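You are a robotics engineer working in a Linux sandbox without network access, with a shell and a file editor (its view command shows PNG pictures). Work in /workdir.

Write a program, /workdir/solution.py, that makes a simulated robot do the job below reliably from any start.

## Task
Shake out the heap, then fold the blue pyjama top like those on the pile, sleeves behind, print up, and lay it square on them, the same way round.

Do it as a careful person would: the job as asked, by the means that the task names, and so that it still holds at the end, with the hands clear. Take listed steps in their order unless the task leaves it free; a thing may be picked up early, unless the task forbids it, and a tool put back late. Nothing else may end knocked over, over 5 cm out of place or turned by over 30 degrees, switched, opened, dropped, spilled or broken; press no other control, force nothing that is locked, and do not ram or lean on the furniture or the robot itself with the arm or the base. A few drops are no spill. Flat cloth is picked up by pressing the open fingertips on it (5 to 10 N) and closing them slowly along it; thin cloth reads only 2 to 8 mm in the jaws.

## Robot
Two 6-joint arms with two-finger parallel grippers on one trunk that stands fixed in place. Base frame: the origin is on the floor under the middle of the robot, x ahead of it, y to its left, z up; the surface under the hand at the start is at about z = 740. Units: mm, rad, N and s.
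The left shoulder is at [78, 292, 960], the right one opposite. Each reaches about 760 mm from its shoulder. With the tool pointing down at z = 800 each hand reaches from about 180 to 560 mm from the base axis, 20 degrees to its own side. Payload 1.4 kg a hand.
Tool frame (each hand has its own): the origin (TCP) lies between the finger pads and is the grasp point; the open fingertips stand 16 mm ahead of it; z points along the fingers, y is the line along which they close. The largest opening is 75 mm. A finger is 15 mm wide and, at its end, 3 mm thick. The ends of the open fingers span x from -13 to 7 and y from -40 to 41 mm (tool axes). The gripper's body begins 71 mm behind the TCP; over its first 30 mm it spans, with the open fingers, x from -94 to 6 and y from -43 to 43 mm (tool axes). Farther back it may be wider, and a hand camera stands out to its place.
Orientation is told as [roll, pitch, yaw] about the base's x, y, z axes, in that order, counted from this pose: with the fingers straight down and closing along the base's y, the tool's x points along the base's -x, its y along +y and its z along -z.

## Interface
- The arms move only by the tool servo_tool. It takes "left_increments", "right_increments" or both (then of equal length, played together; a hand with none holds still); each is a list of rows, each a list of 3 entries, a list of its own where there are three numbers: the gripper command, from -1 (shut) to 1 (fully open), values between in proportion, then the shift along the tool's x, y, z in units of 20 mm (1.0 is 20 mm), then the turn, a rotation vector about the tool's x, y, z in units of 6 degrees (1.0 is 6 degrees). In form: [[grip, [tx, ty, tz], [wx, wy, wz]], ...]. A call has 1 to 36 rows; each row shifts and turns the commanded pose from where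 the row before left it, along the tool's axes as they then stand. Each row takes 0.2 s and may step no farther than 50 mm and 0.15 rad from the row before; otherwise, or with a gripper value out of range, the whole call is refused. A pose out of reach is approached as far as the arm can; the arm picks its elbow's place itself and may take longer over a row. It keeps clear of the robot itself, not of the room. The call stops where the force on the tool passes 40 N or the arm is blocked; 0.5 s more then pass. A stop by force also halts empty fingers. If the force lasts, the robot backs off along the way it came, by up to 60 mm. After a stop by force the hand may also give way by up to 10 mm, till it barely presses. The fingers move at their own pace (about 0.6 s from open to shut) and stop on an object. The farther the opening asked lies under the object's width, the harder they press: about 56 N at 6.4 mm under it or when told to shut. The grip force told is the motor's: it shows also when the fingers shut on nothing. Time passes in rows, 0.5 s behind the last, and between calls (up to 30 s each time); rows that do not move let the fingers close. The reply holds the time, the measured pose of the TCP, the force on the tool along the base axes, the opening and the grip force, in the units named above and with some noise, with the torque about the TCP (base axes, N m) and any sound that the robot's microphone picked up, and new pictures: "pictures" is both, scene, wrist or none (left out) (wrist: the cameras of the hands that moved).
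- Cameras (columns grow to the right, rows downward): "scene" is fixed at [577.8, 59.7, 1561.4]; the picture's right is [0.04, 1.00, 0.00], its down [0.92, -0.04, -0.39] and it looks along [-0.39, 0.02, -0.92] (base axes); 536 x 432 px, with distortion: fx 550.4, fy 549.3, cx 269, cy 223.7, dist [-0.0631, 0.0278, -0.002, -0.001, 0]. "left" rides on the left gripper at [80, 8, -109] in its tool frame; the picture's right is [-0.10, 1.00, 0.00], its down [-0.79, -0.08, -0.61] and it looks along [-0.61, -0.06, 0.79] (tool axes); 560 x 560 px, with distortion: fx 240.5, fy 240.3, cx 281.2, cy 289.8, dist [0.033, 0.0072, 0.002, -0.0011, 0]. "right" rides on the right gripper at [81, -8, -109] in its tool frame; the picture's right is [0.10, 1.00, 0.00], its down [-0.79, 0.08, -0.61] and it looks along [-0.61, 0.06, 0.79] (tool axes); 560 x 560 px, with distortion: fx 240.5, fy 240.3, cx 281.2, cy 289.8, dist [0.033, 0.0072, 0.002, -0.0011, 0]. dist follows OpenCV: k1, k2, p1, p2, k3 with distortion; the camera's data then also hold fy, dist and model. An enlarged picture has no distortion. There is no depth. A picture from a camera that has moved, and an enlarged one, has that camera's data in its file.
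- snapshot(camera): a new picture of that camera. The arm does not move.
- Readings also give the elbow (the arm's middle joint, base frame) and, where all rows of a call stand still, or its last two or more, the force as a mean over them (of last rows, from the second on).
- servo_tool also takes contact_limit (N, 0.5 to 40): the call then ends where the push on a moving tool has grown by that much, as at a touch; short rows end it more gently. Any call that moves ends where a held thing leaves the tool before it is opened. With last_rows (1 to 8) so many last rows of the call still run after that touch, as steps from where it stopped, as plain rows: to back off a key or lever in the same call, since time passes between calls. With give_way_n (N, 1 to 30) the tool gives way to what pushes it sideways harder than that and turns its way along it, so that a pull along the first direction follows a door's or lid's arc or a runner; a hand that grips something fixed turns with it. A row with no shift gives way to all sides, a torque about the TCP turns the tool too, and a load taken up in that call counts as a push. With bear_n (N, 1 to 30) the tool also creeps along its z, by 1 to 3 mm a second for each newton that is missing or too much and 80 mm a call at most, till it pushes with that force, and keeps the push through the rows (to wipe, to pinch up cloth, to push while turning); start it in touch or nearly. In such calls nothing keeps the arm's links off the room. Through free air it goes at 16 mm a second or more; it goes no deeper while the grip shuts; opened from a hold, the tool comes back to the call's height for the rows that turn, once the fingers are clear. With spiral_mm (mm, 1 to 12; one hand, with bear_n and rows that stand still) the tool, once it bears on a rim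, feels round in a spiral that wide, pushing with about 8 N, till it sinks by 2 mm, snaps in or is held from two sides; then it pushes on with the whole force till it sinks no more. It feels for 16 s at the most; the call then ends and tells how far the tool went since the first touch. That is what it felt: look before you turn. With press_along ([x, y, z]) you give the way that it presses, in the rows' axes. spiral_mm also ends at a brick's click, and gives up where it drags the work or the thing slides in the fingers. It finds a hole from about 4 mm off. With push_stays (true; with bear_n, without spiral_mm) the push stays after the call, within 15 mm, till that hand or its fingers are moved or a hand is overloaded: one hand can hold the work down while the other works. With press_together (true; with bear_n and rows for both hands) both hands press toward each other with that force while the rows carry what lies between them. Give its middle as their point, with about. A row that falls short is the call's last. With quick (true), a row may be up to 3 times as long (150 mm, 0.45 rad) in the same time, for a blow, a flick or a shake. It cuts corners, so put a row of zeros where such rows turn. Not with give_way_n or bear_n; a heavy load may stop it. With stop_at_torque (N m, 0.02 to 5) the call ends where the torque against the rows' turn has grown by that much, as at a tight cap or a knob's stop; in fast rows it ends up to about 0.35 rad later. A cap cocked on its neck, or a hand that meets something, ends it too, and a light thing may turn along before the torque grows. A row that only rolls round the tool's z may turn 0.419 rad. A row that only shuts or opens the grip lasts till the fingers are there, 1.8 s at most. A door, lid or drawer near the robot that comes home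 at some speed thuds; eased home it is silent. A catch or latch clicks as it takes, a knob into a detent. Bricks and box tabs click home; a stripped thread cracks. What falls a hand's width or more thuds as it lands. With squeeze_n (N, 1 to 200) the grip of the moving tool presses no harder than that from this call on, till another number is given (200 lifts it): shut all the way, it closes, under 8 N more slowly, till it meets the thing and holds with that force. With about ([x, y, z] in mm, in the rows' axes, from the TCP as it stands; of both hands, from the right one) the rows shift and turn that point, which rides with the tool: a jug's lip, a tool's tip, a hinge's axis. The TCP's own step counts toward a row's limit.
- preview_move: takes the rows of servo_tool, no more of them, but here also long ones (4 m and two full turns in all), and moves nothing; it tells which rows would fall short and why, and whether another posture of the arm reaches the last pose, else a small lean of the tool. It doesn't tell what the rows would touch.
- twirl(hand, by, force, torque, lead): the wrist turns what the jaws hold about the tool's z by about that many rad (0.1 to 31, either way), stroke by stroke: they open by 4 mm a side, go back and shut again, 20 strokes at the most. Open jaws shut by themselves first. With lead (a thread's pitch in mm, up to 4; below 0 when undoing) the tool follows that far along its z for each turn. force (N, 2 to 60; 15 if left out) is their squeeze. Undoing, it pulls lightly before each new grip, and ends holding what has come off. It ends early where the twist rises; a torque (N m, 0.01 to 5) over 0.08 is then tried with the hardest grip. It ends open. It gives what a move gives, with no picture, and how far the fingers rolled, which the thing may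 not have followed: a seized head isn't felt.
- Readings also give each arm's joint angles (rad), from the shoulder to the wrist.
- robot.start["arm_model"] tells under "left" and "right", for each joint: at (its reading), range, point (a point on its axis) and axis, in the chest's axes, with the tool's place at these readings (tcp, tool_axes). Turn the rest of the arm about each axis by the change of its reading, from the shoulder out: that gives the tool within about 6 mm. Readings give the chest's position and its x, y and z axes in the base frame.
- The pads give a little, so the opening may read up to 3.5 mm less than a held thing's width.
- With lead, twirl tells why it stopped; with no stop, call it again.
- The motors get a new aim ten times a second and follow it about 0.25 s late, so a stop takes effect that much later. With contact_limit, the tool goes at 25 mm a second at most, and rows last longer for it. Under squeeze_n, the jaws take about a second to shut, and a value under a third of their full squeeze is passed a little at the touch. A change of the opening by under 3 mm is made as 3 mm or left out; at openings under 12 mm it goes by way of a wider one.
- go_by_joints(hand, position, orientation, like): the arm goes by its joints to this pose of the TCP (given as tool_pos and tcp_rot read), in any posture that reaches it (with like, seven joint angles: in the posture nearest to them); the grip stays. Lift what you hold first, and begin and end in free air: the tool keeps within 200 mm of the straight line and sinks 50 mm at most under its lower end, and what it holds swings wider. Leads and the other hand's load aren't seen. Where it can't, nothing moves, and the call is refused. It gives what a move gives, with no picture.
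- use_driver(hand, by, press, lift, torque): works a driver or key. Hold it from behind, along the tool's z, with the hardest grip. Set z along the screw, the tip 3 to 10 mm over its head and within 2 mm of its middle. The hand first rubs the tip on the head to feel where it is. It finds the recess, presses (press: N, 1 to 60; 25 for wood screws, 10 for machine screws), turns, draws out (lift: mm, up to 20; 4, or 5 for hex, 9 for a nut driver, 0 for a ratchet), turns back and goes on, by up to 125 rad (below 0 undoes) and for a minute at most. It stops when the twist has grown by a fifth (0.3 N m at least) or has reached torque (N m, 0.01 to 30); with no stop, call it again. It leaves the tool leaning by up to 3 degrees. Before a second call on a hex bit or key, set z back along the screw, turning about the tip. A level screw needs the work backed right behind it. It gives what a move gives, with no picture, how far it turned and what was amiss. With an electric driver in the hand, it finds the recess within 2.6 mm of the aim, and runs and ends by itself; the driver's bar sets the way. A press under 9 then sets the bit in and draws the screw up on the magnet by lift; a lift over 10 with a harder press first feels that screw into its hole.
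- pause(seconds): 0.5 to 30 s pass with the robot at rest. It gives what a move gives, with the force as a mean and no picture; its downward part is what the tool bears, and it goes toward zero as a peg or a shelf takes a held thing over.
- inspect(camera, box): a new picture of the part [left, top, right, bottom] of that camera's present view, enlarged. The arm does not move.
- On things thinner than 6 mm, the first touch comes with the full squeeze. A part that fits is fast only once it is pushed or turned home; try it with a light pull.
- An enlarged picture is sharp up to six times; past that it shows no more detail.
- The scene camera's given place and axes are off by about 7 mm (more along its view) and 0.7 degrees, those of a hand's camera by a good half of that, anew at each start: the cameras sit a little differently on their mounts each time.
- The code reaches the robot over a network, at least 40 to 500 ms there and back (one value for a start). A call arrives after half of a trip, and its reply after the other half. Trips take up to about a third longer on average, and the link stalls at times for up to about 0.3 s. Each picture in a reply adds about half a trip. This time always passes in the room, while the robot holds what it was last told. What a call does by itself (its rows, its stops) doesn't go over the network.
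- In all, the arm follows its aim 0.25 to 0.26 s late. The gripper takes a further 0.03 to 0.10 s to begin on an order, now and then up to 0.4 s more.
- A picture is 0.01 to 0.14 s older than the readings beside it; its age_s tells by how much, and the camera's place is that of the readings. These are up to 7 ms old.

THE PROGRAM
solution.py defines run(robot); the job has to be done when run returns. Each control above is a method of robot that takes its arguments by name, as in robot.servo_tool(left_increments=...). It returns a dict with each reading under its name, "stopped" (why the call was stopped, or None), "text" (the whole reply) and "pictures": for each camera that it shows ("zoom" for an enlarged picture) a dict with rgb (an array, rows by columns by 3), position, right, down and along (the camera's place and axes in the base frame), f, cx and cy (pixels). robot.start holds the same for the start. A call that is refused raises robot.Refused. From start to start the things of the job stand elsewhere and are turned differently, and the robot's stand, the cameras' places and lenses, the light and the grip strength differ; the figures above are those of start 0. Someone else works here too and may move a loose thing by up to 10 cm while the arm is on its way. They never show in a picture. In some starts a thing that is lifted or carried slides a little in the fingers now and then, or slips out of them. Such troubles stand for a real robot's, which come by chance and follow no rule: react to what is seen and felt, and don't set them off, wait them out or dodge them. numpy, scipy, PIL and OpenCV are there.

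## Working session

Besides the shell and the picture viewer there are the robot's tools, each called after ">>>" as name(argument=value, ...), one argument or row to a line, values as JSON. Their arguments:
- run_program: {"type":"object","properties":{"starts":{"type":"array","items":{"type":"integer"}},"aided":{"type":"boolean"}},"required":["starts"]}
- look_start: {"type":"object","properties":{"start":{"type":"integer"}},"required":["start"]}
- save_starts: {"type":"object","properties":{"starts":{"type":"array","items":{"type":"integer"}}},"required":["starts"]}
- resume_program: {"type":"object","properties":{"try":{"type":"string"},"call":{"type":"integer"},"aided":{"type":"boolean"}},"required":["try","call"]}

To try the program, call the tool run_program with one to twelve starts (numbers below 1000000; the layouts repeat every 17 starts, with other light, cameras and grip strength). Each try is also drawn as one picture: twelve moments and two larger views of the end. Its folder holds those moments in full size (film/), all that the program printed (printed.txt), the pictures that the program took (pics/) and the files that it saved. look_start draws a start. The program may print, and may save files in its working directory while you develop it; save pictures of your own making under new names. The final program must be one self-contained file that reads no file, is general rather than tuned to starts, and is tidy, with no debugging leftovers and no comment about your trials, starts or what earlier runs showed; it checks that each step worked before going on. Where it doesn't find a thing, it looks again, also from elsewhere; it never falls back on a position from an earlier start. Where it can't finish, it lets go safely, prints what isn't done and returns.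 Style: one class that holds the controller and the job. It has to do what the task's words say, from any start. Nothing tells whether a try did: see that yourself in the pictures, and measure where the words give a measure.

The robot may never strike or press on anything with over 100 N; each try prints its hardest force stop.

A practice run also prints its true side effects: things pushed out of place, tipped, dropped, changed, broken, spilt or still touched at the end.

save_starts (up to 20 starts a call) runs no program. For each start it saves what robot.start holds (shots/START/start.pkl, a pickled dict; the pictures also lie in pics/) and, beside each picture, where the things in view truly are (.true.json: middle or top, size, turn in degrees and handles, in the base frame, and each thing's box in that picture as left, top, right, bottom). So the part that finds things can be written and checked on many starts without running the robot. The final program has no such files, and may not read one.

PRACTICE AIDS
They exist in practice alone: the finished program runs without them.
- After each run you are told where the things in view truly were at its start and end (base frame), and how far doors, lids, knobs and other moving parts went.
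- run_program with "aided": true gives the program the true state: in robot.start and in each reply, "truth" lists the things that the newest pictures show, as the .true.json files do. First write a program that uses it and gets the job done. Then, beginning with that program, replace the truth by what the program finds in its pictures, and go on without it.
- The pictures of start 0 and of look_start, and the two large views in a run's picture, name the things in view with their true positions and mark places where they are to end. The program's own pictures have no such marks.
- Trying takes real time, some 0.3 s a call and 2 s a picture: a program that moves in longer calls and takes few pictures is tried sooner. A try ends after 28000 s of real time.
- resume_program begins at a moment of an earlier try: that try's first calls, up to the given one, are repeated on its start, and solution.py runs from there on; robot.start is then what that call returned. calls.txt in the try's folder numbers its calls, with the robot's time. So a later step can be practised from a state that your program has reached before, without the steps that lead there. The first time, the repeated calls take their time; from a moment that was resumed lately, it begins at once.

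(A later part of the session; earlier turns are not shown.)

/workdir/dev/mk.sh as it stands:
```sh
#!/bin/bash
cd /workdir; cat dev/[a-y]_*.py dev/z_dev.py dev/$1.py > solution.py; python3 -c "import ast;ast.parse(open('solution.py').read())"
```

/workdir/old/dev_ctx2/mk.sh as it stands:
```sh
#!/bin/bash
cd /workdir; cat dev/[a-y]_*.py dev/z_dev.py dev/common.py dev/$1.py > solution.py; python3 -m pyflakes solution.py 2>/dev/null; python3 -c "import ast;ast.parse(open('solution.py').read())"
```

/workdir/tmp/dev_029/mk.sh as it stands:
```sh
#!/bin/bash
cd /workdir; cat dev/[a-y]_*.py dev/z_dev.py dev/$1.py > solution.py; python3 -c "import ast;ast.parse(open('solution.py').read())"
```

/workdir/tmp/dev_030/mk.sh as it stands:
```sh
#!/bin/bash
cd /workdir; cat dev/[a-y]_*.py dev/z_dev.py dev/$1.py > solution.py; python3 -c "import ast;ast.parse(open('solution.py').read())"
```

```bash
cd /workdir && cat dev/h_job.py
```

```text
    # ------------------------------------------------------------------- job

    def see_top(self, guess, s, z):
        """The top's outline from above a guessed frame's place s, and its own frame, from its print at height z."""
        outline = self.find_top(self.look(guess.xy(s, 0)), (TABLE_Z + 2 + z) / 2)
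        frames = {view["camera"]: frame for view in outline.views if (frame := self.print_frame(view, guess, z))}
        if not frames:
            raise Setback("the print does not show")
        moon = np.mean([frame.xy(*MOON) for frame in frames.values()], axis=0)
        self.print_offsets = {hand: np.clip(frame.xy(*MOON) - moon, -20, 20) for hand, frame in frames.items()}
        return outline, Frame(moon, bearing(sum(unit(frame.heading) for frame in frames.values()))).moved(*-MOON)

    def cuffs(self, outline, heaped):
        """The sleeves' ends, the left hand's first.

        They lie beside the print if that shows, else at a heap's two ends, else about where the hands last laid them.
        """
        cells = self.cells_of(outline)
        hull = cv2.convexHull(cells.astype(np.float32))[:, 0].astype(float)
        guess = Frame(cells.mean(axis=0), self.spread_at.heading + 160).moved(*-MOON)
        top = np.ptp(hull, axis=0).max() > 300 and self.print_frame(outline.views[-1], guess, outline.z, 130, 80)
        if top or not heaped:
            s, t = (top or self.spread_at.moved(CUFF_LAY[-1][0] + 105, 0, 180)).st(hull).T
            return hull[[np.argmax(side * t - 0.5 * np.abs(s - 105)) for side in (-1, 1)]]
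        apart = np.linalg.norm(hull[:, None] - hull, axis=2)
        ends = hull[list(np.unravel_index(apart.argmax(), apart.shape))]
        return ends[np.argsort(ends @ unit(-55))]

    def draw_closer(self, outline, point, goal):
        """Draws the cloth at a point, or as near to it as a hand reaches, some way toward a goal."""
        near, far = sorted(HANDS, key=lambda hand: np.linalg.norm(point - ARM_BASE[hand][:2]))
        cells = self.cells_of(outline._replace(mask=ndimage.binary_erosion(outline.mask, iterations=4)))
        beyond = np.maximum(np.linalg.norm(cells - ARM_BASE[near][:2], axis=1) - CUFF_REACH + 15, 0) + np.maximum(10 - self.on_table(cells), 0)
        point = cells[np.argmin(np.linalg.norm(cells - point, axis=1) + 10 * beyond)]
        self.park(far)
        self.pinch(self.grasps_at({near: at_height(point, TABLE_Z + 3)}, bearing(point - cells.mean(axis=0)) + CUFF_CLOSING, 30),
                   outline, 30, hover=120)
        goal = point + np.clip(np.linalg.norm(point - ARM_BASE[far][:2]) - 580, 60, 190) * unit(bearing(goal - point))
        self.carry(self.ways_through([({near: at_height(point, TABLE_Z + 28)}, 15), ({near: at_height(goal, TABLE_Z + 14)}, 15)], twist=40), step=25)
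        self.let_go([near], rise=110)

    def cuff_grasps(self, outline, heaped):
        """Grasps at the cuffs; a cuff that its hand cannot reach is first drawn closer."""
        for _ in range(4):
            ends = self.cuffs(outline, heaped)
            axis = bearing(ends[0] - ends[1])
            points = {hand: at_height(Frame(end, axis).xy(*inset), TABLE_Z + 3) for hand, end, inset in zip(HANDS, ends, CUFF_INSETS)}
            lacks = {hand: max(np.linalg.norm((point - ARM_BASE[hand])[:2]) - CUFF_REACH, -self.on_table(point[:2]))
                     for hand, point in points.items()}
            worse = max(HANDS, key=lacks.get)
            grasps = lacks[worse] < 0 and self.grasps_at(points, axis + CUFF_CLOSING, 20)
            if grasps:
                return grasps, outline
            self.draw_closer(outline, points[worse][:2], self.spread_at.xy(450, 130 if worse == "left" else -130))
            outline = self.find_top(self.look(ends.mean(axis=0)))
        raise Setback("the top cannot be reached as it lies")

    def shake_out(self, outline, heaped):
        """Lifts the top by its cuffs, stretches and shakes it, and lays it on its front with the hem far and free."""
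        self.pinch(*self.cuff_grasps(outline, heaped), CUFF_OPENING, hover=120, force=6)
        frame, spins = self.spread_at, (0, CUFF_SPIN)
        self.carry({hand: raised(self.aim(hand), 120) for hand in HANDS})
        self.carry(self.pair(frame, [(450, 260, 30)], 350, 15, spins), by_joints=True)
        for width in (420, 460, 500):
            self.carry(self.pair(frame, [(440, 350, 35)], width, 15, spins), settle=1)
            if width - self.hands_apart() > 22:
                break
        width = min(width, self.hands_apart() + 10)
        self.shake(80, 2)
        self.carry(self.pair(frame, CUFF_LAY[:1], width, 15, spins), step=35, settle=2)
        self.carry(self.pair(frame, CUFF_LAY[1:], width, 15, spins), step=38)
        self.let_go(opening=30)
        return self.find_top(self.look(frame.xy(450, 0)))

    def spread(self, outline):
        """Lifts the top by the corners of its hem and lays it flat on its back."""
        frame = self.spread_at
        cells = frame.st(self.cells_of(outline))
        cells = cells[cells[:, 0] > cells[:, 0].max() - 110]
        corners = np.array([cells[np.argmax(cells @ (1, 0.8 * side))] for side in (1, -1)])
        hem = Frame(frame.xy(*corners.mean(axis=0)), frame.heading + bearing(corners[0] - corners[1]) - 90)
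        width = np.linalg.norm(corners[0] - corners[1])
        self.note("hem", corners.round().tolist(), round(width))
        if not 270 < width < 340:
            raise Setback("the hem does not lie free")
        points = self.abreast(hem, [(-HEM_INSET[0], 2, 0)], width - 2 * HEM_INSET[1])[0][0]
        self.pinch(self.grasps_at(points, hem.heading + HEM_CLOSING, 25), outline, HEM_OPENING, force=6)
        width = self.hands_apart() + HEM_TAUT
        self.carry(self.ways_through(self.abreast(frame, [(560, 150, 30), (460, 400, 45)], width - 20), heading=frame.heading, twist=25))
        self.carry(self.ways_through(self.abreast(frame, [(460, 480, 55)], width), heading=frame.heading, twist=25), settle=1)
        self.note("hem width", round(width), round(self.hands_apart()))
        self.shake(80, 2)
        self.lay(self.ways_through(self.abreast(frame, HEM_LAY, width), heading=frame.heading, twist=25), 4)

    def lay(self, ways, rest):
        """Carries the top to the start of ways, lets it come to rest, lays it along them and lets go."""
        self.carry({hand: way[0] for hand, way in ways.items()}, step=35, settle=rest)
        self.carry({hand: way[1:] for hand, way in ways.items()}, step=30, settle=1)
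        self.let_go()

    def halve(self, leeway):
        """Lifts the flat top by its sides at half its length, and lays it down with the lower half behind."""
        outline, top = self.see_top(self.spread_at.moved(HEM_LAY[-1][0] + 405, 0, 180), 200, TABLE_Z + 6)
        cells = top.st(self.cells_of(outline))
        sides = np.array([np.percentile(np.r_[0, cells[np.abs(cells[:, 0] - s) < 6, 1]], (0, 100)) for s in (250, 280, 310)]).mean(axis=0)
        self.note("FLAT", round(top.heading), "s", cells[:, 0].min().round(), cells[:, 0].max().round(), "sides", sides)
        if max(np.abs(sides - (-153, 153)).max(), cells[:, 0].min() - 10, 395 - cells[:, 0].max()) > 22 * leeway:
            raise Setback("the top does not lie flat")
        middle = top.moved(HALF_LENGTH, sides.mean(), 180 + MID_SKEW)
        points = self.abreast(middle, [(0, 2, 0)], np.ptp(sides) - 2 * MID_INSET)[0][0]
        self.pinch(self.grasps_at(points, middle.heading + 180, reversal=1.2), outline, MID_OPENING, by_print=top.heading)
        width = self.hands_apart() + MID_TAUT
        self.carry(self.ways_through(self.abreast(middle, [(0, 100, 15), (0, 200, 25), (0, 290, 30)], width), twist=25), step=40)
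        self.shake(40, 1)
        self.note("mid width", round(np.ptp(sides) - 2 * MID_INSET), round(width), round(self.hands_apart()))
        self.lay(self.ways_through(self.abreast(self.halve_at, HALF_LAY, width), wrap(self.halve_at.heading - middle.heading),
                                   self.halve_at.heading, twist=HALF_TWIST), 3)

    def see_half(self, leeway):
        """The halved top's outline, its frame and its length from the collar to the fold."""
        outline, printed = self.see_top(self.halve_at.moved(228, 0, 180), 120, TABLE_Z + 14)
        cells, across = printed.st(self.cells_of(outline)), np.arange(-90, 91, 10)
        slope, length = np.polyfit(across, [cells[np.abs(cells[:, 1] - t) < 5, 0].max(initial=0) for t in across], 1)
        skew = np.degrees(np.arctan(slope))
        top = printed.moved(*MOON, -skew / 2).moved(*-MOON)
        cells = top.st(self.cells_of(outline))
        body = cells[np.abs(cells[:, 1]) < SIDE_FOLD, 0]
        self.note("HALF L", round(length), "skew", round(skew, 1), "packet", cells.min(axis=0).round(), cells.max(axis=0).round(), "body", body.min().round())
        if max(abs(length - 217) / 16, abs(skew) / 8, abs(body.min()) / 22) > leeway:
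            raise Setback("the fold across the top is not straight")
        return outline, top, length

    def pile_offsets(self):
        """How far across the pile each hand finds it from where the right one saw it."""
        self.park("right")
        off = self.pile.st(self.see_pile(self.pile, hand="left").origin)
        self.note("left offset", off)
        return {"left": at_height(np.clip(off[1], -20, 20) * OFFSET_GAIN * unit(self.pile.heading + 90), 0), "right": np.zeros(3)}

    def fold_onto_pile(self, leeway):
        """Lifts the halved top along one side's fold, so that this sleeve hangs behind, and lays it on the pile over the other."""
        offsets = self.pile_offsets()
        outline, top, length = self.see_half(1.5 * leeway)
        cells = top.st(self.cells_of(outline))
        # The pinch at the shoulder has to catch the hem below it too.
        ends = {"right": np.clip(2 * length - 416, 26, 50) + SHOULDER_INSET,
                "left": cells[np.abs(cells[:, 1] - SIDE_FOLD) < 6, 0].max() - FOLD_INSET}
        points = {hand: at_height(top.xy(ends[hand], SIDE_FOLD), TABLE_Z + 3) for hand in HANDS}
        grasps = self.pinch(self.grasps_at(points, top.heading + 90), outline, LINE_OPENING, force=LINE_FORCE, spread=30,
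                            by_print=top.heading + 90)
        for inward in (12, 24):
            if self.reply["right_finger_gap"] > LINE_GAP:
                break
            self.note("thin", self.reply["right_finger_gap"])
            self.jaws(["right"], LINE_OPENING)
            self.move({"right": raised(self.pose("right"), 30)})
            self.press_and_close({"right": (grasps["right"][0] + at_height(inward * unit(top.heading), 0), grasps["right"][1])},
                                 LINE_OPENING, LINE_FORCE + 1)
            ends["right"] += 12
        middle, width = (ends["left"] + ends["right"]) / 2, self.hands_apart() + LINE_TAUT
        line = top.moved(middle, SIDE_FOLD, -90)
        self.carry(self.ways_through(self.abreast(line, [(5, 60, 10), (30, 200, 20), (40, 340, 30)], width), twist=25), step=40)
        if self.reply["right_finger_gap"] < LINE_GAP - 0.4:
            self.note("THIN", self.reply["right_finger_gap"])
        across = self.pile.moved(length / 2 - middle + LAY_FORWARD, 0, 90)
        # Hanging, the top leans toward its fold, so the hands stay toward the collar by a share of their height.
        stations = [({hand: point + offsets[hand] + at_height(LAY_SHEAR * (point[2] - PILE_Z) * unit(self.pile.heading), 0)
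                      for hand, point in points.items()}, tilt)
                    for points, tilt in self.abreast(across, [(-80, 345, 30)] + PILE_LAY, width, PILE_Z)]
        self.carry(self.ways_through(stations[:1], wrap(across.heading - line.heading), twist=25), step=35, settle=LAY_REST)
        self.note("line width", ends, round(width), round(self.hands_apart()))
        self.carry(self.ways_through(stations[1:], heading=across.heading, twist=25), step=25, settle=1)
        self.jaws(HANDS, 25)
        self.move({hand: backed(self.aim(hand), 30) for hand in HANDS}, step=20)
        self.move(self.ways_through([({hand: tips_of(self.aim(hand)) + at_height(30 * unit(across.heading + side * 90), 70)
                                       for hand, side in zip(HANDS, (1, -1))}, 10)], twist=40), step=30)

    def inspect_result(self):
        """How far the folded top's edges (fold, collar, and both sides) lie outside those of the pile."""
        self.park("left")
        view, grid = self.look_down(self.pile.origin), self.pile.grid((-220, 220), (-220, 220))
        cells = grid.cells((self.patches([view], grid, (PILE_Z + 6, PILE_Z + 20), "top") + [np.ones(grid.shape, bool)])[0])
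        self.note("RESULT", cells.min(axis=0), cells.max(axis=0), "area", len(cells) * 4)

    def put_down(self):
        """Lays whatever the hands still hold on the table, lets go and lifts both hands clear."""
        place = self.spread_at.moved(330, 0) if self.pile is self.home else self.halve_at
        stations = self.abreast(place, [(180, 260, 30), (30, 30, 10)], np.clip(self.hands_apart(), 200, 280))
        holding = [hand for hand in HANDS if self.holds(hand)]
        for hand in HANDS:
            if hand not in holding:
                self.jaws([hand], 40.0)
                self.move({hand: raised(self.aim(hand), max(TABLE_Z + 120 - self.aim(hand)[0][2], 1))})
                self.park(hand)
        if holding:
            self.move(self.ways_through([({hand: points[hand] for hand in holding}, tilt) for points, tilt in stations], twist=90), step=30)
            self.let_go(holding, 40.0, 110)

    def work(self):
        outline = self.survey()
        self.plan_layout()
        for leeway in (1.0, 1.2, 1.5, 2.0):
            try:
                self.spread(self.shake_out(outline, heaped=leeway == 1))
                self.halve(leeway)
                self.see_half(leeway)
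                self.fetch_pile()
                self.fold_onto_pile(leeway)
                break
            except Setback as setback:
                self.note("SETBACK", setback)
                self.put_down()
                if self.pile is not self.home:
                    self.return_pile(False)
                outline = self.find_top(self.look(self.spread_at.xy(480, 0)))
        else:
            raise Unfinished("the top is not folded")
        self.inspect_result()
        self.return_pile(True)
        self.park("right")
```

```bash
cd /workdir && bash dev/mk.sh exp16
```

```text
(no output)
```

>>> run_program(
  starts=[17,18,19,20,22,24,25,26,27,30,31,33],
  aided=true,
)

```text
start 17: the program ran to its end; ended at 298 s after 126 calls; force stops 0; side effects: none; picture: runs/032_start17/film.png
truly, at the start (base frame, mm): blue pyjama top middle [461.0, 95.0, 771.0], its own corners (two of the hem, then the upper outer ends) [[383.0, 87.0, 741.0], [456.0, 97.0, 742.0], [514.0, -6.0, 741.0], [406.0, 169.0, 741.0]], the middle of its top edge [546.0, 72.0, 745.0], 20% lying open
truly, at the end (base frame, mm): blue pyjama top middle [541.0, -521.0, 794.0], its own corners (two of the hem, then the upper outer ends) [[651.0, -458.0, 785.0], [660.0, -537.0, 783.0], [559.0, -497.0, 786.0], [535.0, -555.0, 782.0]], the middle of its top edge [633.0, -493.0, 792.0], 30% lying open

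start 18: the program ran to its end; ended at 315 s after 137 calls; force stops 1, the hardest at 40 N; side effects: none; picture: runs/032_start18/film.png
truly, at the start (base frame, mm): blue pyjama top middle [393.0, -330.0, 771.0], its own corners (two of the hem, then the upper outer ends) [[326.0, -289.0, 741.0], [390.0, -325.0, 742.0], [373.0, -442.0, 741.0], [395.0, -238.0, 741.0]], the middle of its top edge [446.0, -401.0, 745.0], 21% lying open
truly, at the end (base frame, mm): blue pyjama top middle [502.0, -217.0, 744.0], its own corners (two of the hem, then the upper outer ends) [[251.0, -141.0, 756.0], [352.0, -367.0, 757.0], [655.0, -305.0, 763.0], [518.0, 1.0, 689.0]], the middle of its top edge [660.0, -190.0, 741.0], 80% lying open

start 19: the program ran to its end; ended at 359 s after 151 calls; force stops 0; side effects: none; picture: runs/032_start19/film.png
truly, at the start (base frame, mm): blue pyjama top middle [428.0, 15.0, 771.0], its own corners (two of the hem, then the upper outer ends) [[379.0, 75.0, 741.0], [427.0, 20.0, 742.0], [373.0, -85.0, 741.0], [461.0, 102.0, 741.0]], the middle of its top edge [456.0, -69.0, 745.0], 21% lying open
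truly, at the end (base frame, mm): blue pyjama top middle [45.0, -603.0, 797.0], its own corners (two of the hem, then the upper outer ends) [[77.0, -692.0, 783.0], [45.0, -717.0, 783.0], [91.0, -610.0, 797.0], [15.0, -621.0, 782.0]], the middle of its top edge [74.0, -703.0, 792.0], 28% lying open

start 20: the program ran to its end; ended at 562 s after 277 calls; force stops 3, the hardest at 40 N; side effects: none; picture: runs/032_start20/film.png
truly, at the start (base frame, mm): blue pyjama top middle [360.0, 139.0, 771.0], its own corners (two of the hem, then the upper outer ends) [[291.0, 101.0, 741.0], [354.0, 139.0, 742.0], [447.0, 66.0, 741.0], [280.0, 186.0, 741.0]], the middle of its top edge [447.0, 151.0, 745.0], 21% lying open
truly, at the end (base frame, mm): blue pyjama top middle [376.0, -518.0, 799.0], its own corners (two of the hem, then the upper outer ends) [[478.0, -554.0, 783.0], [429.0, -621.0, 787.0], [368.0, -588.0, 799.0], [391.0, -512.0, 789.0]], the middle of its top edge [454.0, -574.0, 788.0], 28% lying open; folded orange pyjama top middle [378.0, -508.0, 771.0], turned -123.0 degrees; folded green pyjama top middle [378.0, -504.0, 750.0], turned -130.0 degrees

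start 22: the program ran to its end; ended at 364 s after 147 calls; force stops 0; side effects: none; picture: runs/032_start22/film.png
truly, at the start (base frame, mm): blue pyjama top middle [436.0, 78.0, 771.0], its own corners (two of the hem, then the upper outer ends) [[358.0, 70.0, 741.0], [431.0, 80.0, 742.0], [488.0, -23.0, 741.0], [381.0, 153.0, 741.0]], the middle of its top edge [521.0, 55.0, 745.0], 20% lying open
truly, at the end (base frame, mm): blue pyjama top middle [362.0, -681.0, 797.0], its own corners (two of the hem, then the upper outer ends) [[465.0, -652.0, 783.0], [470.0, -722.0, 778.0], [382.0, -650.0, 797.0], [349.0, -686.0, 793.0]], the middle of its top edge [462.0, -677.0, 792.0], 27% lying open

start 24: the program ran to its end; ended at 551 s after 293 calls; force stops 1, the hardest at 40 N; side effects: pyjama pile was pushed out of place; picture: runs/032_start24/film.png
truly, at the start (base frame, mm): blue pyjama top middle [496.0, 72.0, 771.0], its own corners (two of the hem, then the upper outer ends) [[459.0, 140.0, 741.0], [496.0, 77.0, 742.0], [422.0, -15.0, 741.0], [544.0, 151.0, 741.0]], the middle of its top edge [507.0, -16.0, 745.0], 20% lying open
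truly, at the end (base frame, mm): blue pyjama top middle [298.0, -559.0, 782.0], its own corners (two of the hem, then the upper outer ends) [[389.0, -591.0, 783.0], [377.0, -622.0, 755.0], [334.0, -552.0, 793.0], [301.0, -529.0, 782.0]], the middle of its top edge [389.0, -617.0, 783.0], 25% lying open; folded orange pyjama top middle [311.0, -510.0, 771.0], turned -113.0 degrees; folded green pyjama top middle [316.0, -503.0, 750.0], turned -107.0 degrees

start 25: the program ran to its end; ended at 286 s after 116 calls; force stops 0; side effects: none; picture: runs/032_start25/film.png
truly, at the start (base frame, mm): blue pyjama top middle [493.0, 34.0, 771.0], its own corners (two of the hem, then the upper outer ends) [[421.0, 4.0, 741.0], [488.0, 35.0, 742.0], [572.0, -48.0, 741.0], [420.0, 90.0, 741.0]], the middle of its top edge [582.0, 36.0, 745.0], 21% lying open
truly, at the end (base frame, mm): blue pyjama top middle [473.0, -577.0, 797.0], its own corners (two of the hem, then the upper outer ends) [[559.0, -535.0, 783.0], [588.0, -581.0, 783.0], [515.0, -551.0, 791.0], [488.0, -611.0, 782.0]], the middle of its top edge [567.0, -538.0, 792.0], 27% lying open

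start 26: the program ran to its end; ended at 337 s after 138 calls; force stops 0; side effects: none; picture: runs/032_start26/film.png
truly, at the start (base frame, mm): blue pyjama top middle [443.0, 264.0, 771.0], its own corners (two of the hem, then the upper outer ends) [[382.0, 216.0, 741.0], [437.0, 263.0, 742.0], [541.0, 207.0, 741.0], [357.0, 298.0, 741.0]], the middle of its top edge [528.0, 290.0, 745.0], 20% lying open
truly, at the end (base frame, mm): blue pyjama top middle [766.0, -272.0, 796.0], its own corners (two of the hem, then the upper outer ends) [[821.0, -175.0, 783.0], [865.0, -217.0, 783.0], [729.0, -246.0, 808.0], [801.0, -266.0, 782.0]], the middle of its top edge [838.0, -202.0, 797.0], 28% lying open; folded orange pyjama top middle [767.0, -271.0, 771.0], turned -43.0 degrees; folded green pyjama top middle [761.0, -262.0, 750.0], turned -45.0 degrees

start 27: the program ran to its end; ended at 288 s after 129 calls; force stops 0; side effects: none; picture: runs/032_start27/film.png
truly, at the start (base frame, mm): blue pyjama top middle [433.0, 95.0, 771.0], its own corners (two of the hem, then the upper outer ends) [[355.0, 85.0, 741.0], [427.0, 97.0, 742.0], [487.0, -5.0, 741.0], [376.0, 168.0, 741.0]], the middle of its top edge [519.0, 74.0, 745.0], 20% lying open
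truly, at the end (base frame, mm): blue pyjama top middle [529.0, -655.0, 796.0], its own corners (two of the hem, then the upper outer ends) [[623.0, -613.0, 783.0], [651.0, -687.0, 778.0], [531.0, -629.0, 797.0], [555.0, -683.0, 782.0]], the middle of its top edge [627.0, -614.0, 792.0], 28% lying open

start 30: the program ran to its end; ended at 392 s after 145 calls; force stops 0; side effects: none; picture: runs/032_start30/film.png
truly, at the start (base frame, mm): blue pyjama top middle [455.0, 94.0, 771.0], its own corners (two of the hem, then the upper outer ends) [[377.0, 92.0, 741.0], [450.0, 96.0, 742.0], [499.0, -11.0, 741.0], [407.0, 173.0, 741.0]], the middle of its top edge [538.0, 63.0, 745.0], 21% lying open
truly, at the end (base frame, mm): blue pyjama top middle [480.0, -623.0, 794.0], its own corners (two of the hem, then the upper outer ends) [[576.0, -593.0, 783.0], [576.0, -655.0, 793.0], [525.0, -603.0, 783.0], [468.0, -650.0, 786.0]], the middle of its top edge [586.0, -594.0, 791.0], 29% lying open

start 31: the program ran to its end; ended at 394 s after 145 calls; force stops 0; side effects: none; picture: runs/032_start31/film.png
truly, at the start (base frame, mm): blue pyjama top middle [373.0, 100.0, 771.0], its own corners (two of the hem, then the upper outer ends) [[295.0, 90.0, 741.0], [367.0, 102.0, 742.0], [428.0, 1.0, 741.0], [315.0, 173.0, 741.0]], the middle of its top edge [459.0, 79.0, 745.0], 20% lying open
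truly, at the end (base frame, mm): blue pyjama top middle [462.0, -671.0, 797.0], its own corners (two of the hem, then the upper outer ends) [[556.0, -679.0, 783.0], [560.0, -747.0, 783.0], [515.0, -718.0, 782.0], [412.0, -678.0, 783.0]], the middle of its top edge [561.0, -670.0, 793.0], 27% lying open

start 33: the program ran to its end; ended at 386 s after 162 calls; force stops 0; side effects: none; picture: runs/032_start33/film.png
truly, at the start (base frame, mm): blue pyjama top middle [383.0, -106.0, 771.0], its own corners (two of the hem, then the upper outer ends) [[341.0, -41.0, 741.0], [383.0, -101.0, 742.0], [317.0, -198.0, 741.0], [425.0, -24.0, 741.0]], the middle of its top edge [401.0, -193.0, 745.0], 20% lying open
truly, at the end (base frame, mm): blue pyjama top middle [-3.0, -584.0, 795.0], its own corners (two of the hem, then the upper outer ends) [[91.0, -622.0, 783.0], [35.0, -656.0, 789.0], [26.0, -568.0, 795.0], [-2.0, -621.0, 783.0]], the middle of its top edge [77.0, -652.0, 788.0], 28% lying open
```

```bash
cd /workdir && for s in 17 18 19 20 22 24 25 26 27 30 31 33; do echo "== $s"; grep -E 'LAYOUT|hem \[|FLAT|HALF|RESULT|thin|THIN|left off|missed|SETBACK|EXC|line width|out of reach|topped' runs/032_start$s/log.txt | cut -c1-190; done; python3 dev/st.py 032 '*' 'end,push:-1' 1.6 6
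```

```text
== 17
LAYOUT (array([ 498., -516.]), -5) (array([500., -10.]), 0) (array([530., 126.]), -55) (array([ 456., -222.]), -62) [912, 404, -222, 873]
hem [[599.0, 154.0], [591.0, -144.0]] 298
FLAT -177 s 19.0 426.0 sides [-152.2  152.9]
HALF L 210 skew 2.1 packet [  -7. -195.] [212. 198.] body -7.0
left offset [ 0.9 17.7]
HALF L 209 skew 2.0 packet [  -9. -196.] [211. 199.] body -9.0
line width {'right': 46.0, 'left': 192.0632605761228} 167 157
RESULT [-108.  -96.] [118.  94.] area 37968
== 18
LAYOUT (array([ -97., -834.]), -15) (array([ 476., -250.]), 8) (array([ 446., -114.]), -52) (array([ 420., -390.]), -79) [345, -271, 815, 975]
hem [[610.0, 133.0], [613.0, -166.0]] 299
t 92.9 real 379 ['stopped in row 2 (right hand): the force on the tool passed its limit at 40 N (the readings are from after the stop); the commanded pose is now the measured one'] | l [ 405
SETBACK an arm was stopped
hem [[500.0, 141.0], [607.0, -60.0]] 228
SETBACK the hem does not lie free
missed ['right']
missed ['right']
hem [[551.0, 109.0], [620.0, -109.0]] 228
SETBACK the hem does not lie free
hem [[586.0, 196.0], [657.0, -80.0]] 285
FLAT -155 s 58.0 456.0 sides [-173.   116.8]
SETBACK the top does not lie flat
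EXC Unfinished('the top is not folded') [('run', 1460), ('work', 1404)]
== 19
LAYOUT (array([  42., -586.]), -72) (array([512., -10.]), 0) (array([506.,  66.]), -60) (array([ 432., -246.]), -75) [808, 593, -108, 533]
hem [[606.0, 152.0], [600.0, -144.0]] 296
FLAT 177 s 20.0 411.0 sides [-154.4  152.8]
HALF L 216 skew -1.8 packet [   2. -201.] [218. 223.] body 2.0
left offset [-9.3 -9. ]
HALF L 215 skew -1.9 packet [   1. -204.] [221. 223.] body 1.0
line width {'right': 46.0, 'left': 195.71392170361534} 169 168
RESULT [-108.  -92.] [116. 100.] area 37628
== 20
LAYOUT (array([ 371., -510.]), -31) (array([500., -10.]), 0) (array([530., 126.]), -55) (array([ 456., -246.]), -64) [870, 408, -233, 898]
hem [[619.0, 133.0], [609.0, -153.0]] 286
FLAT 180 s 11.0 445.0 sides [-124.  158.]
SETBACK the top does not lie flat
hem [[661.0, -154.0], [657.0, -312.0]] 158
SETBACK the hem does not lie free
t 155.0 real 625 ['stopped in row 3 (right hand): the force on the tool passed its limit at 40 N (the readings are from after the stop); the commanded pose is now the measured one'] | l [ 38
missed ['right']
t 161.8 real 664 ['stopped in row 3 (right hand): the force on the tool passed its limit at 40 N (the readings are from after the stop); the commanded pose is now the measured one'] | r [ 33
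missed ['right']
t 168.7 real 699 ['stopped in row 3 (right hand): the force on the tool passed its limit at 40 N (the readings are from after the stop); the commanded pose is now the measured one'] | r [ 33
hem [[649.0, 130.0], [545.0, -146.0]] 295
missed ['right']
missed ['right']
SETBACK the print does not show
hem [[609.0, 171.0], [659.0, -119.0]] 294
FLAT 165 s 14.0 416.0 sides [-141.7  129.5]
HALF L 210 skew -2.8 packet [   7. -206.] [213. 141.] body 7.0
left offset [-16.3   3.2]
HALF L 211 skew -3.0 packet [   6. -204.] [214. 141.] body 6.0
line width {'right': 46.0, 'left': 193.55984780656365} 172 164
RESULT [ -94. -102.] [112. 108.] area 36268
== 22
LAYOUT (array([ 343., -675.]), -9) (array([500., -10.]), 0) (array([530., 126.]), -55) (array([ 456., -234.]), -63) [862, 356, -225, 943]
hem [[617.0, 142.0], [595.0, -154.0]] 297
FLAT -180 s 10.0 449.0 sides [-158.5  152.8]
HALF L 206 skew 0.2 packet [  -4. -209.] [207. 183.] body -3.0
left offset [-13.6 -11.2]
HALF L 207 skew 0.7 packet [  -6. -209.] [208. 183.] body -5.0
line width {'right': 46.0, 'left': 189.35869042397965} 171 162
RESULT [ -98. -100.] [114.  96.] area 36144
== 24
LAYOUT (array([  55., -573.]), -12) (array([500., -22.]), -1) (array([530., 138.]), -54) (array([ 444., -186.]), -58) [824, 699, -114, 519]
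hem [[597.0, 150.0], [600.0, -144.0]] 294
FLAT 177 s 13.0 414.0 sides [-156.5  147.8]
HALF L 217 skew -1.5 packet [  -3. -228.] [219. 179.] body -3.0
left offset [-10.    0.5]
HALF L 217 skew -1.5 packet [  -2. -226.] [218. 181.] body -2.0
line width {'right': 46.0, 'left': 198.03304807210208} 172 165
RESULT [-90. -92.] [120. 114.] area 36800
t 282.0 real 1111 ['stopped in row 3 (right hand): the force on the tool passed its limit at 40 N (the readings are from after the stop); the commanded pose is now the measured one'] | r [ 2
EXC Unfinished('the pile is 248 mm and 6 degrees from where it lay') [('run', 1460), ('work', 1406), ('return_pile', 1466), ('return_pile', 1186)]
== 25
LAYOUT (array([ 470., -580.]), 27) (array([500., -10.]), 0) (array([530., 126.]), -55) (array([ 456., -222.]), -62) [908, 350, -216, 943]
hem [[619.0, 142.0], [613.0, -154.0]] 296
FLAT 179 s 12.0 410.0 sides [-158.5  153. ]
HALF L 217 skew 0.8 packet [   5. -210.] [218. 202.] body 5.0
left offset [-6.2 -1.7]
HALF L 215 skew 0.6 packet [   6. -209.] [216. 200.] body 6.0
line width {'right': 46.0, 'left': 197.46584977514527} 178 175
RESULT [-106.  -90.] [108. 102.] area 35116
== 26
LAYOUT (array([ 758., -256.]), 49) (array([548.,  86.]), -7) (array([506., 198.]), -53) (array([528., -90.]), -44) [925, 206, -218, 1092]
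hem [[605.0, 157.0], [614.0, -142.0]] 299
FLAT 176 s 12.0 450.0 sides [-155.1  139.7]
HALF L 210 skew 1.0 packet [ -12. -200.] [214. 188.] body -12.0
left offset [-5.6  7.2]
HALF L 210 skew 1.3 packet [ -11. -200.] [214. 188.] body -11.0
line width {'right': 46.0, 'left': 193.3525301705147} 173 164
RESULT [-102.  -88.] [122. 108.] area 38076
EXC Unfinished('the pile is 42 mm and 7 degrees from where it lay') [('run', 1460), ('work', 1406), ('return_pile', 1466), ('return_pile', 1186)]
== 27
LAYOUT (array([ 543., -650.]), 18) (array([500., -10.]), 0) (array([530., 126.]), -55) (array([ 456., -234.]), -63) [975, 346, -280, 942]
hem [[608.0, 148.0], [614.0, -146.0]] 294
FLAT -180 s 12.0 440.0 sides [-156.8  151.2]
HALF L 220 skew -2.9 packet [   3. -207.] [222. 186.] body 3.0
left offset [-4.4  5.8]
HALF L 220 skew -2.9 packet [   4. -208.] [222. 186.] body 4.0
line width {'right': 46.0, 'left': 199.45203772230334} 174 172
RESULT [-106.  -90.] [118.  98.] area 37184
== 30
LAYOUT (array([ 503., -612.]), 23) (array([500., -10.]), 0) (array([530., 126.]), -55) (array([ 456., -234.]), -63) [980, 349, -282, 946]
hem [[598.0, 147.0], [596.0, -147.0]] 294
missed ['left']
FLAT 179 s 25.0 440.0 sides [-155.6  148.4]
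HALF L 219 skew 0.9 packet [   5. -216.] [219. 190.] body 5.0
left offset [-5.3 11.1]
HALF L 221 skew 1.1 packet [   6. -214.] [222. 189.] body 6.0
line width {'right': 46.103742179978326, 'left': 204.08126811983547} 184 178
RESULT [-114.  -96.] [110.  96.] area 38136
== 31
LAYOUT (array([ 467., -673.]), -24) (array([500., -10.]), 0) (array([530., 126.]), -55) (array([ 456., -246.]), -64) [841, 349, -225, 948]
hem [[600.0, 136.0], [614.0, -158.0]] 294
FLAT 177 s 21.0 415.0 sides [-155.6  152.3]
HALF L 213 skew 3.6 packet [   3. -197.] [216. 228.] body 3.0
left offset [-3.9  2.9]
HALF L 215 skew 3.5 packet [   4. -198.] [218. 229.] body 4.0
thin 2.5
thin 4.0
line width {'right': 70.0, 'left': 199.01988887817902} 157 150
RESULT [-104.  -98.] [102. 108.] area 35564
== 33
LAYOUT (array([  -9., -592.]), -37) (array([524., -70.]), 0) (array([494.,  30.]), -63) (array([ 444., -282.]), -73) [876, 552, -171, 575]
hem [[612.0, 154.0], [591.0, -142.0]] 297
FLAT -180 s 7.0 439.0 sides [-154.2  155.2]
HALF L 214 skew -0.8 packet [  -0. -207.] [217. 197.] body -0.0
left offset [-9.1 11.7]
HALF L 214 skew -1.2 packet [   1. -205.] [216. 196.] body 1.0
line width {'right': 46.0, 'left': 196.02830651216027} 169 163
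RESULT [-94. -92.] [114. 104.] area 36380
```

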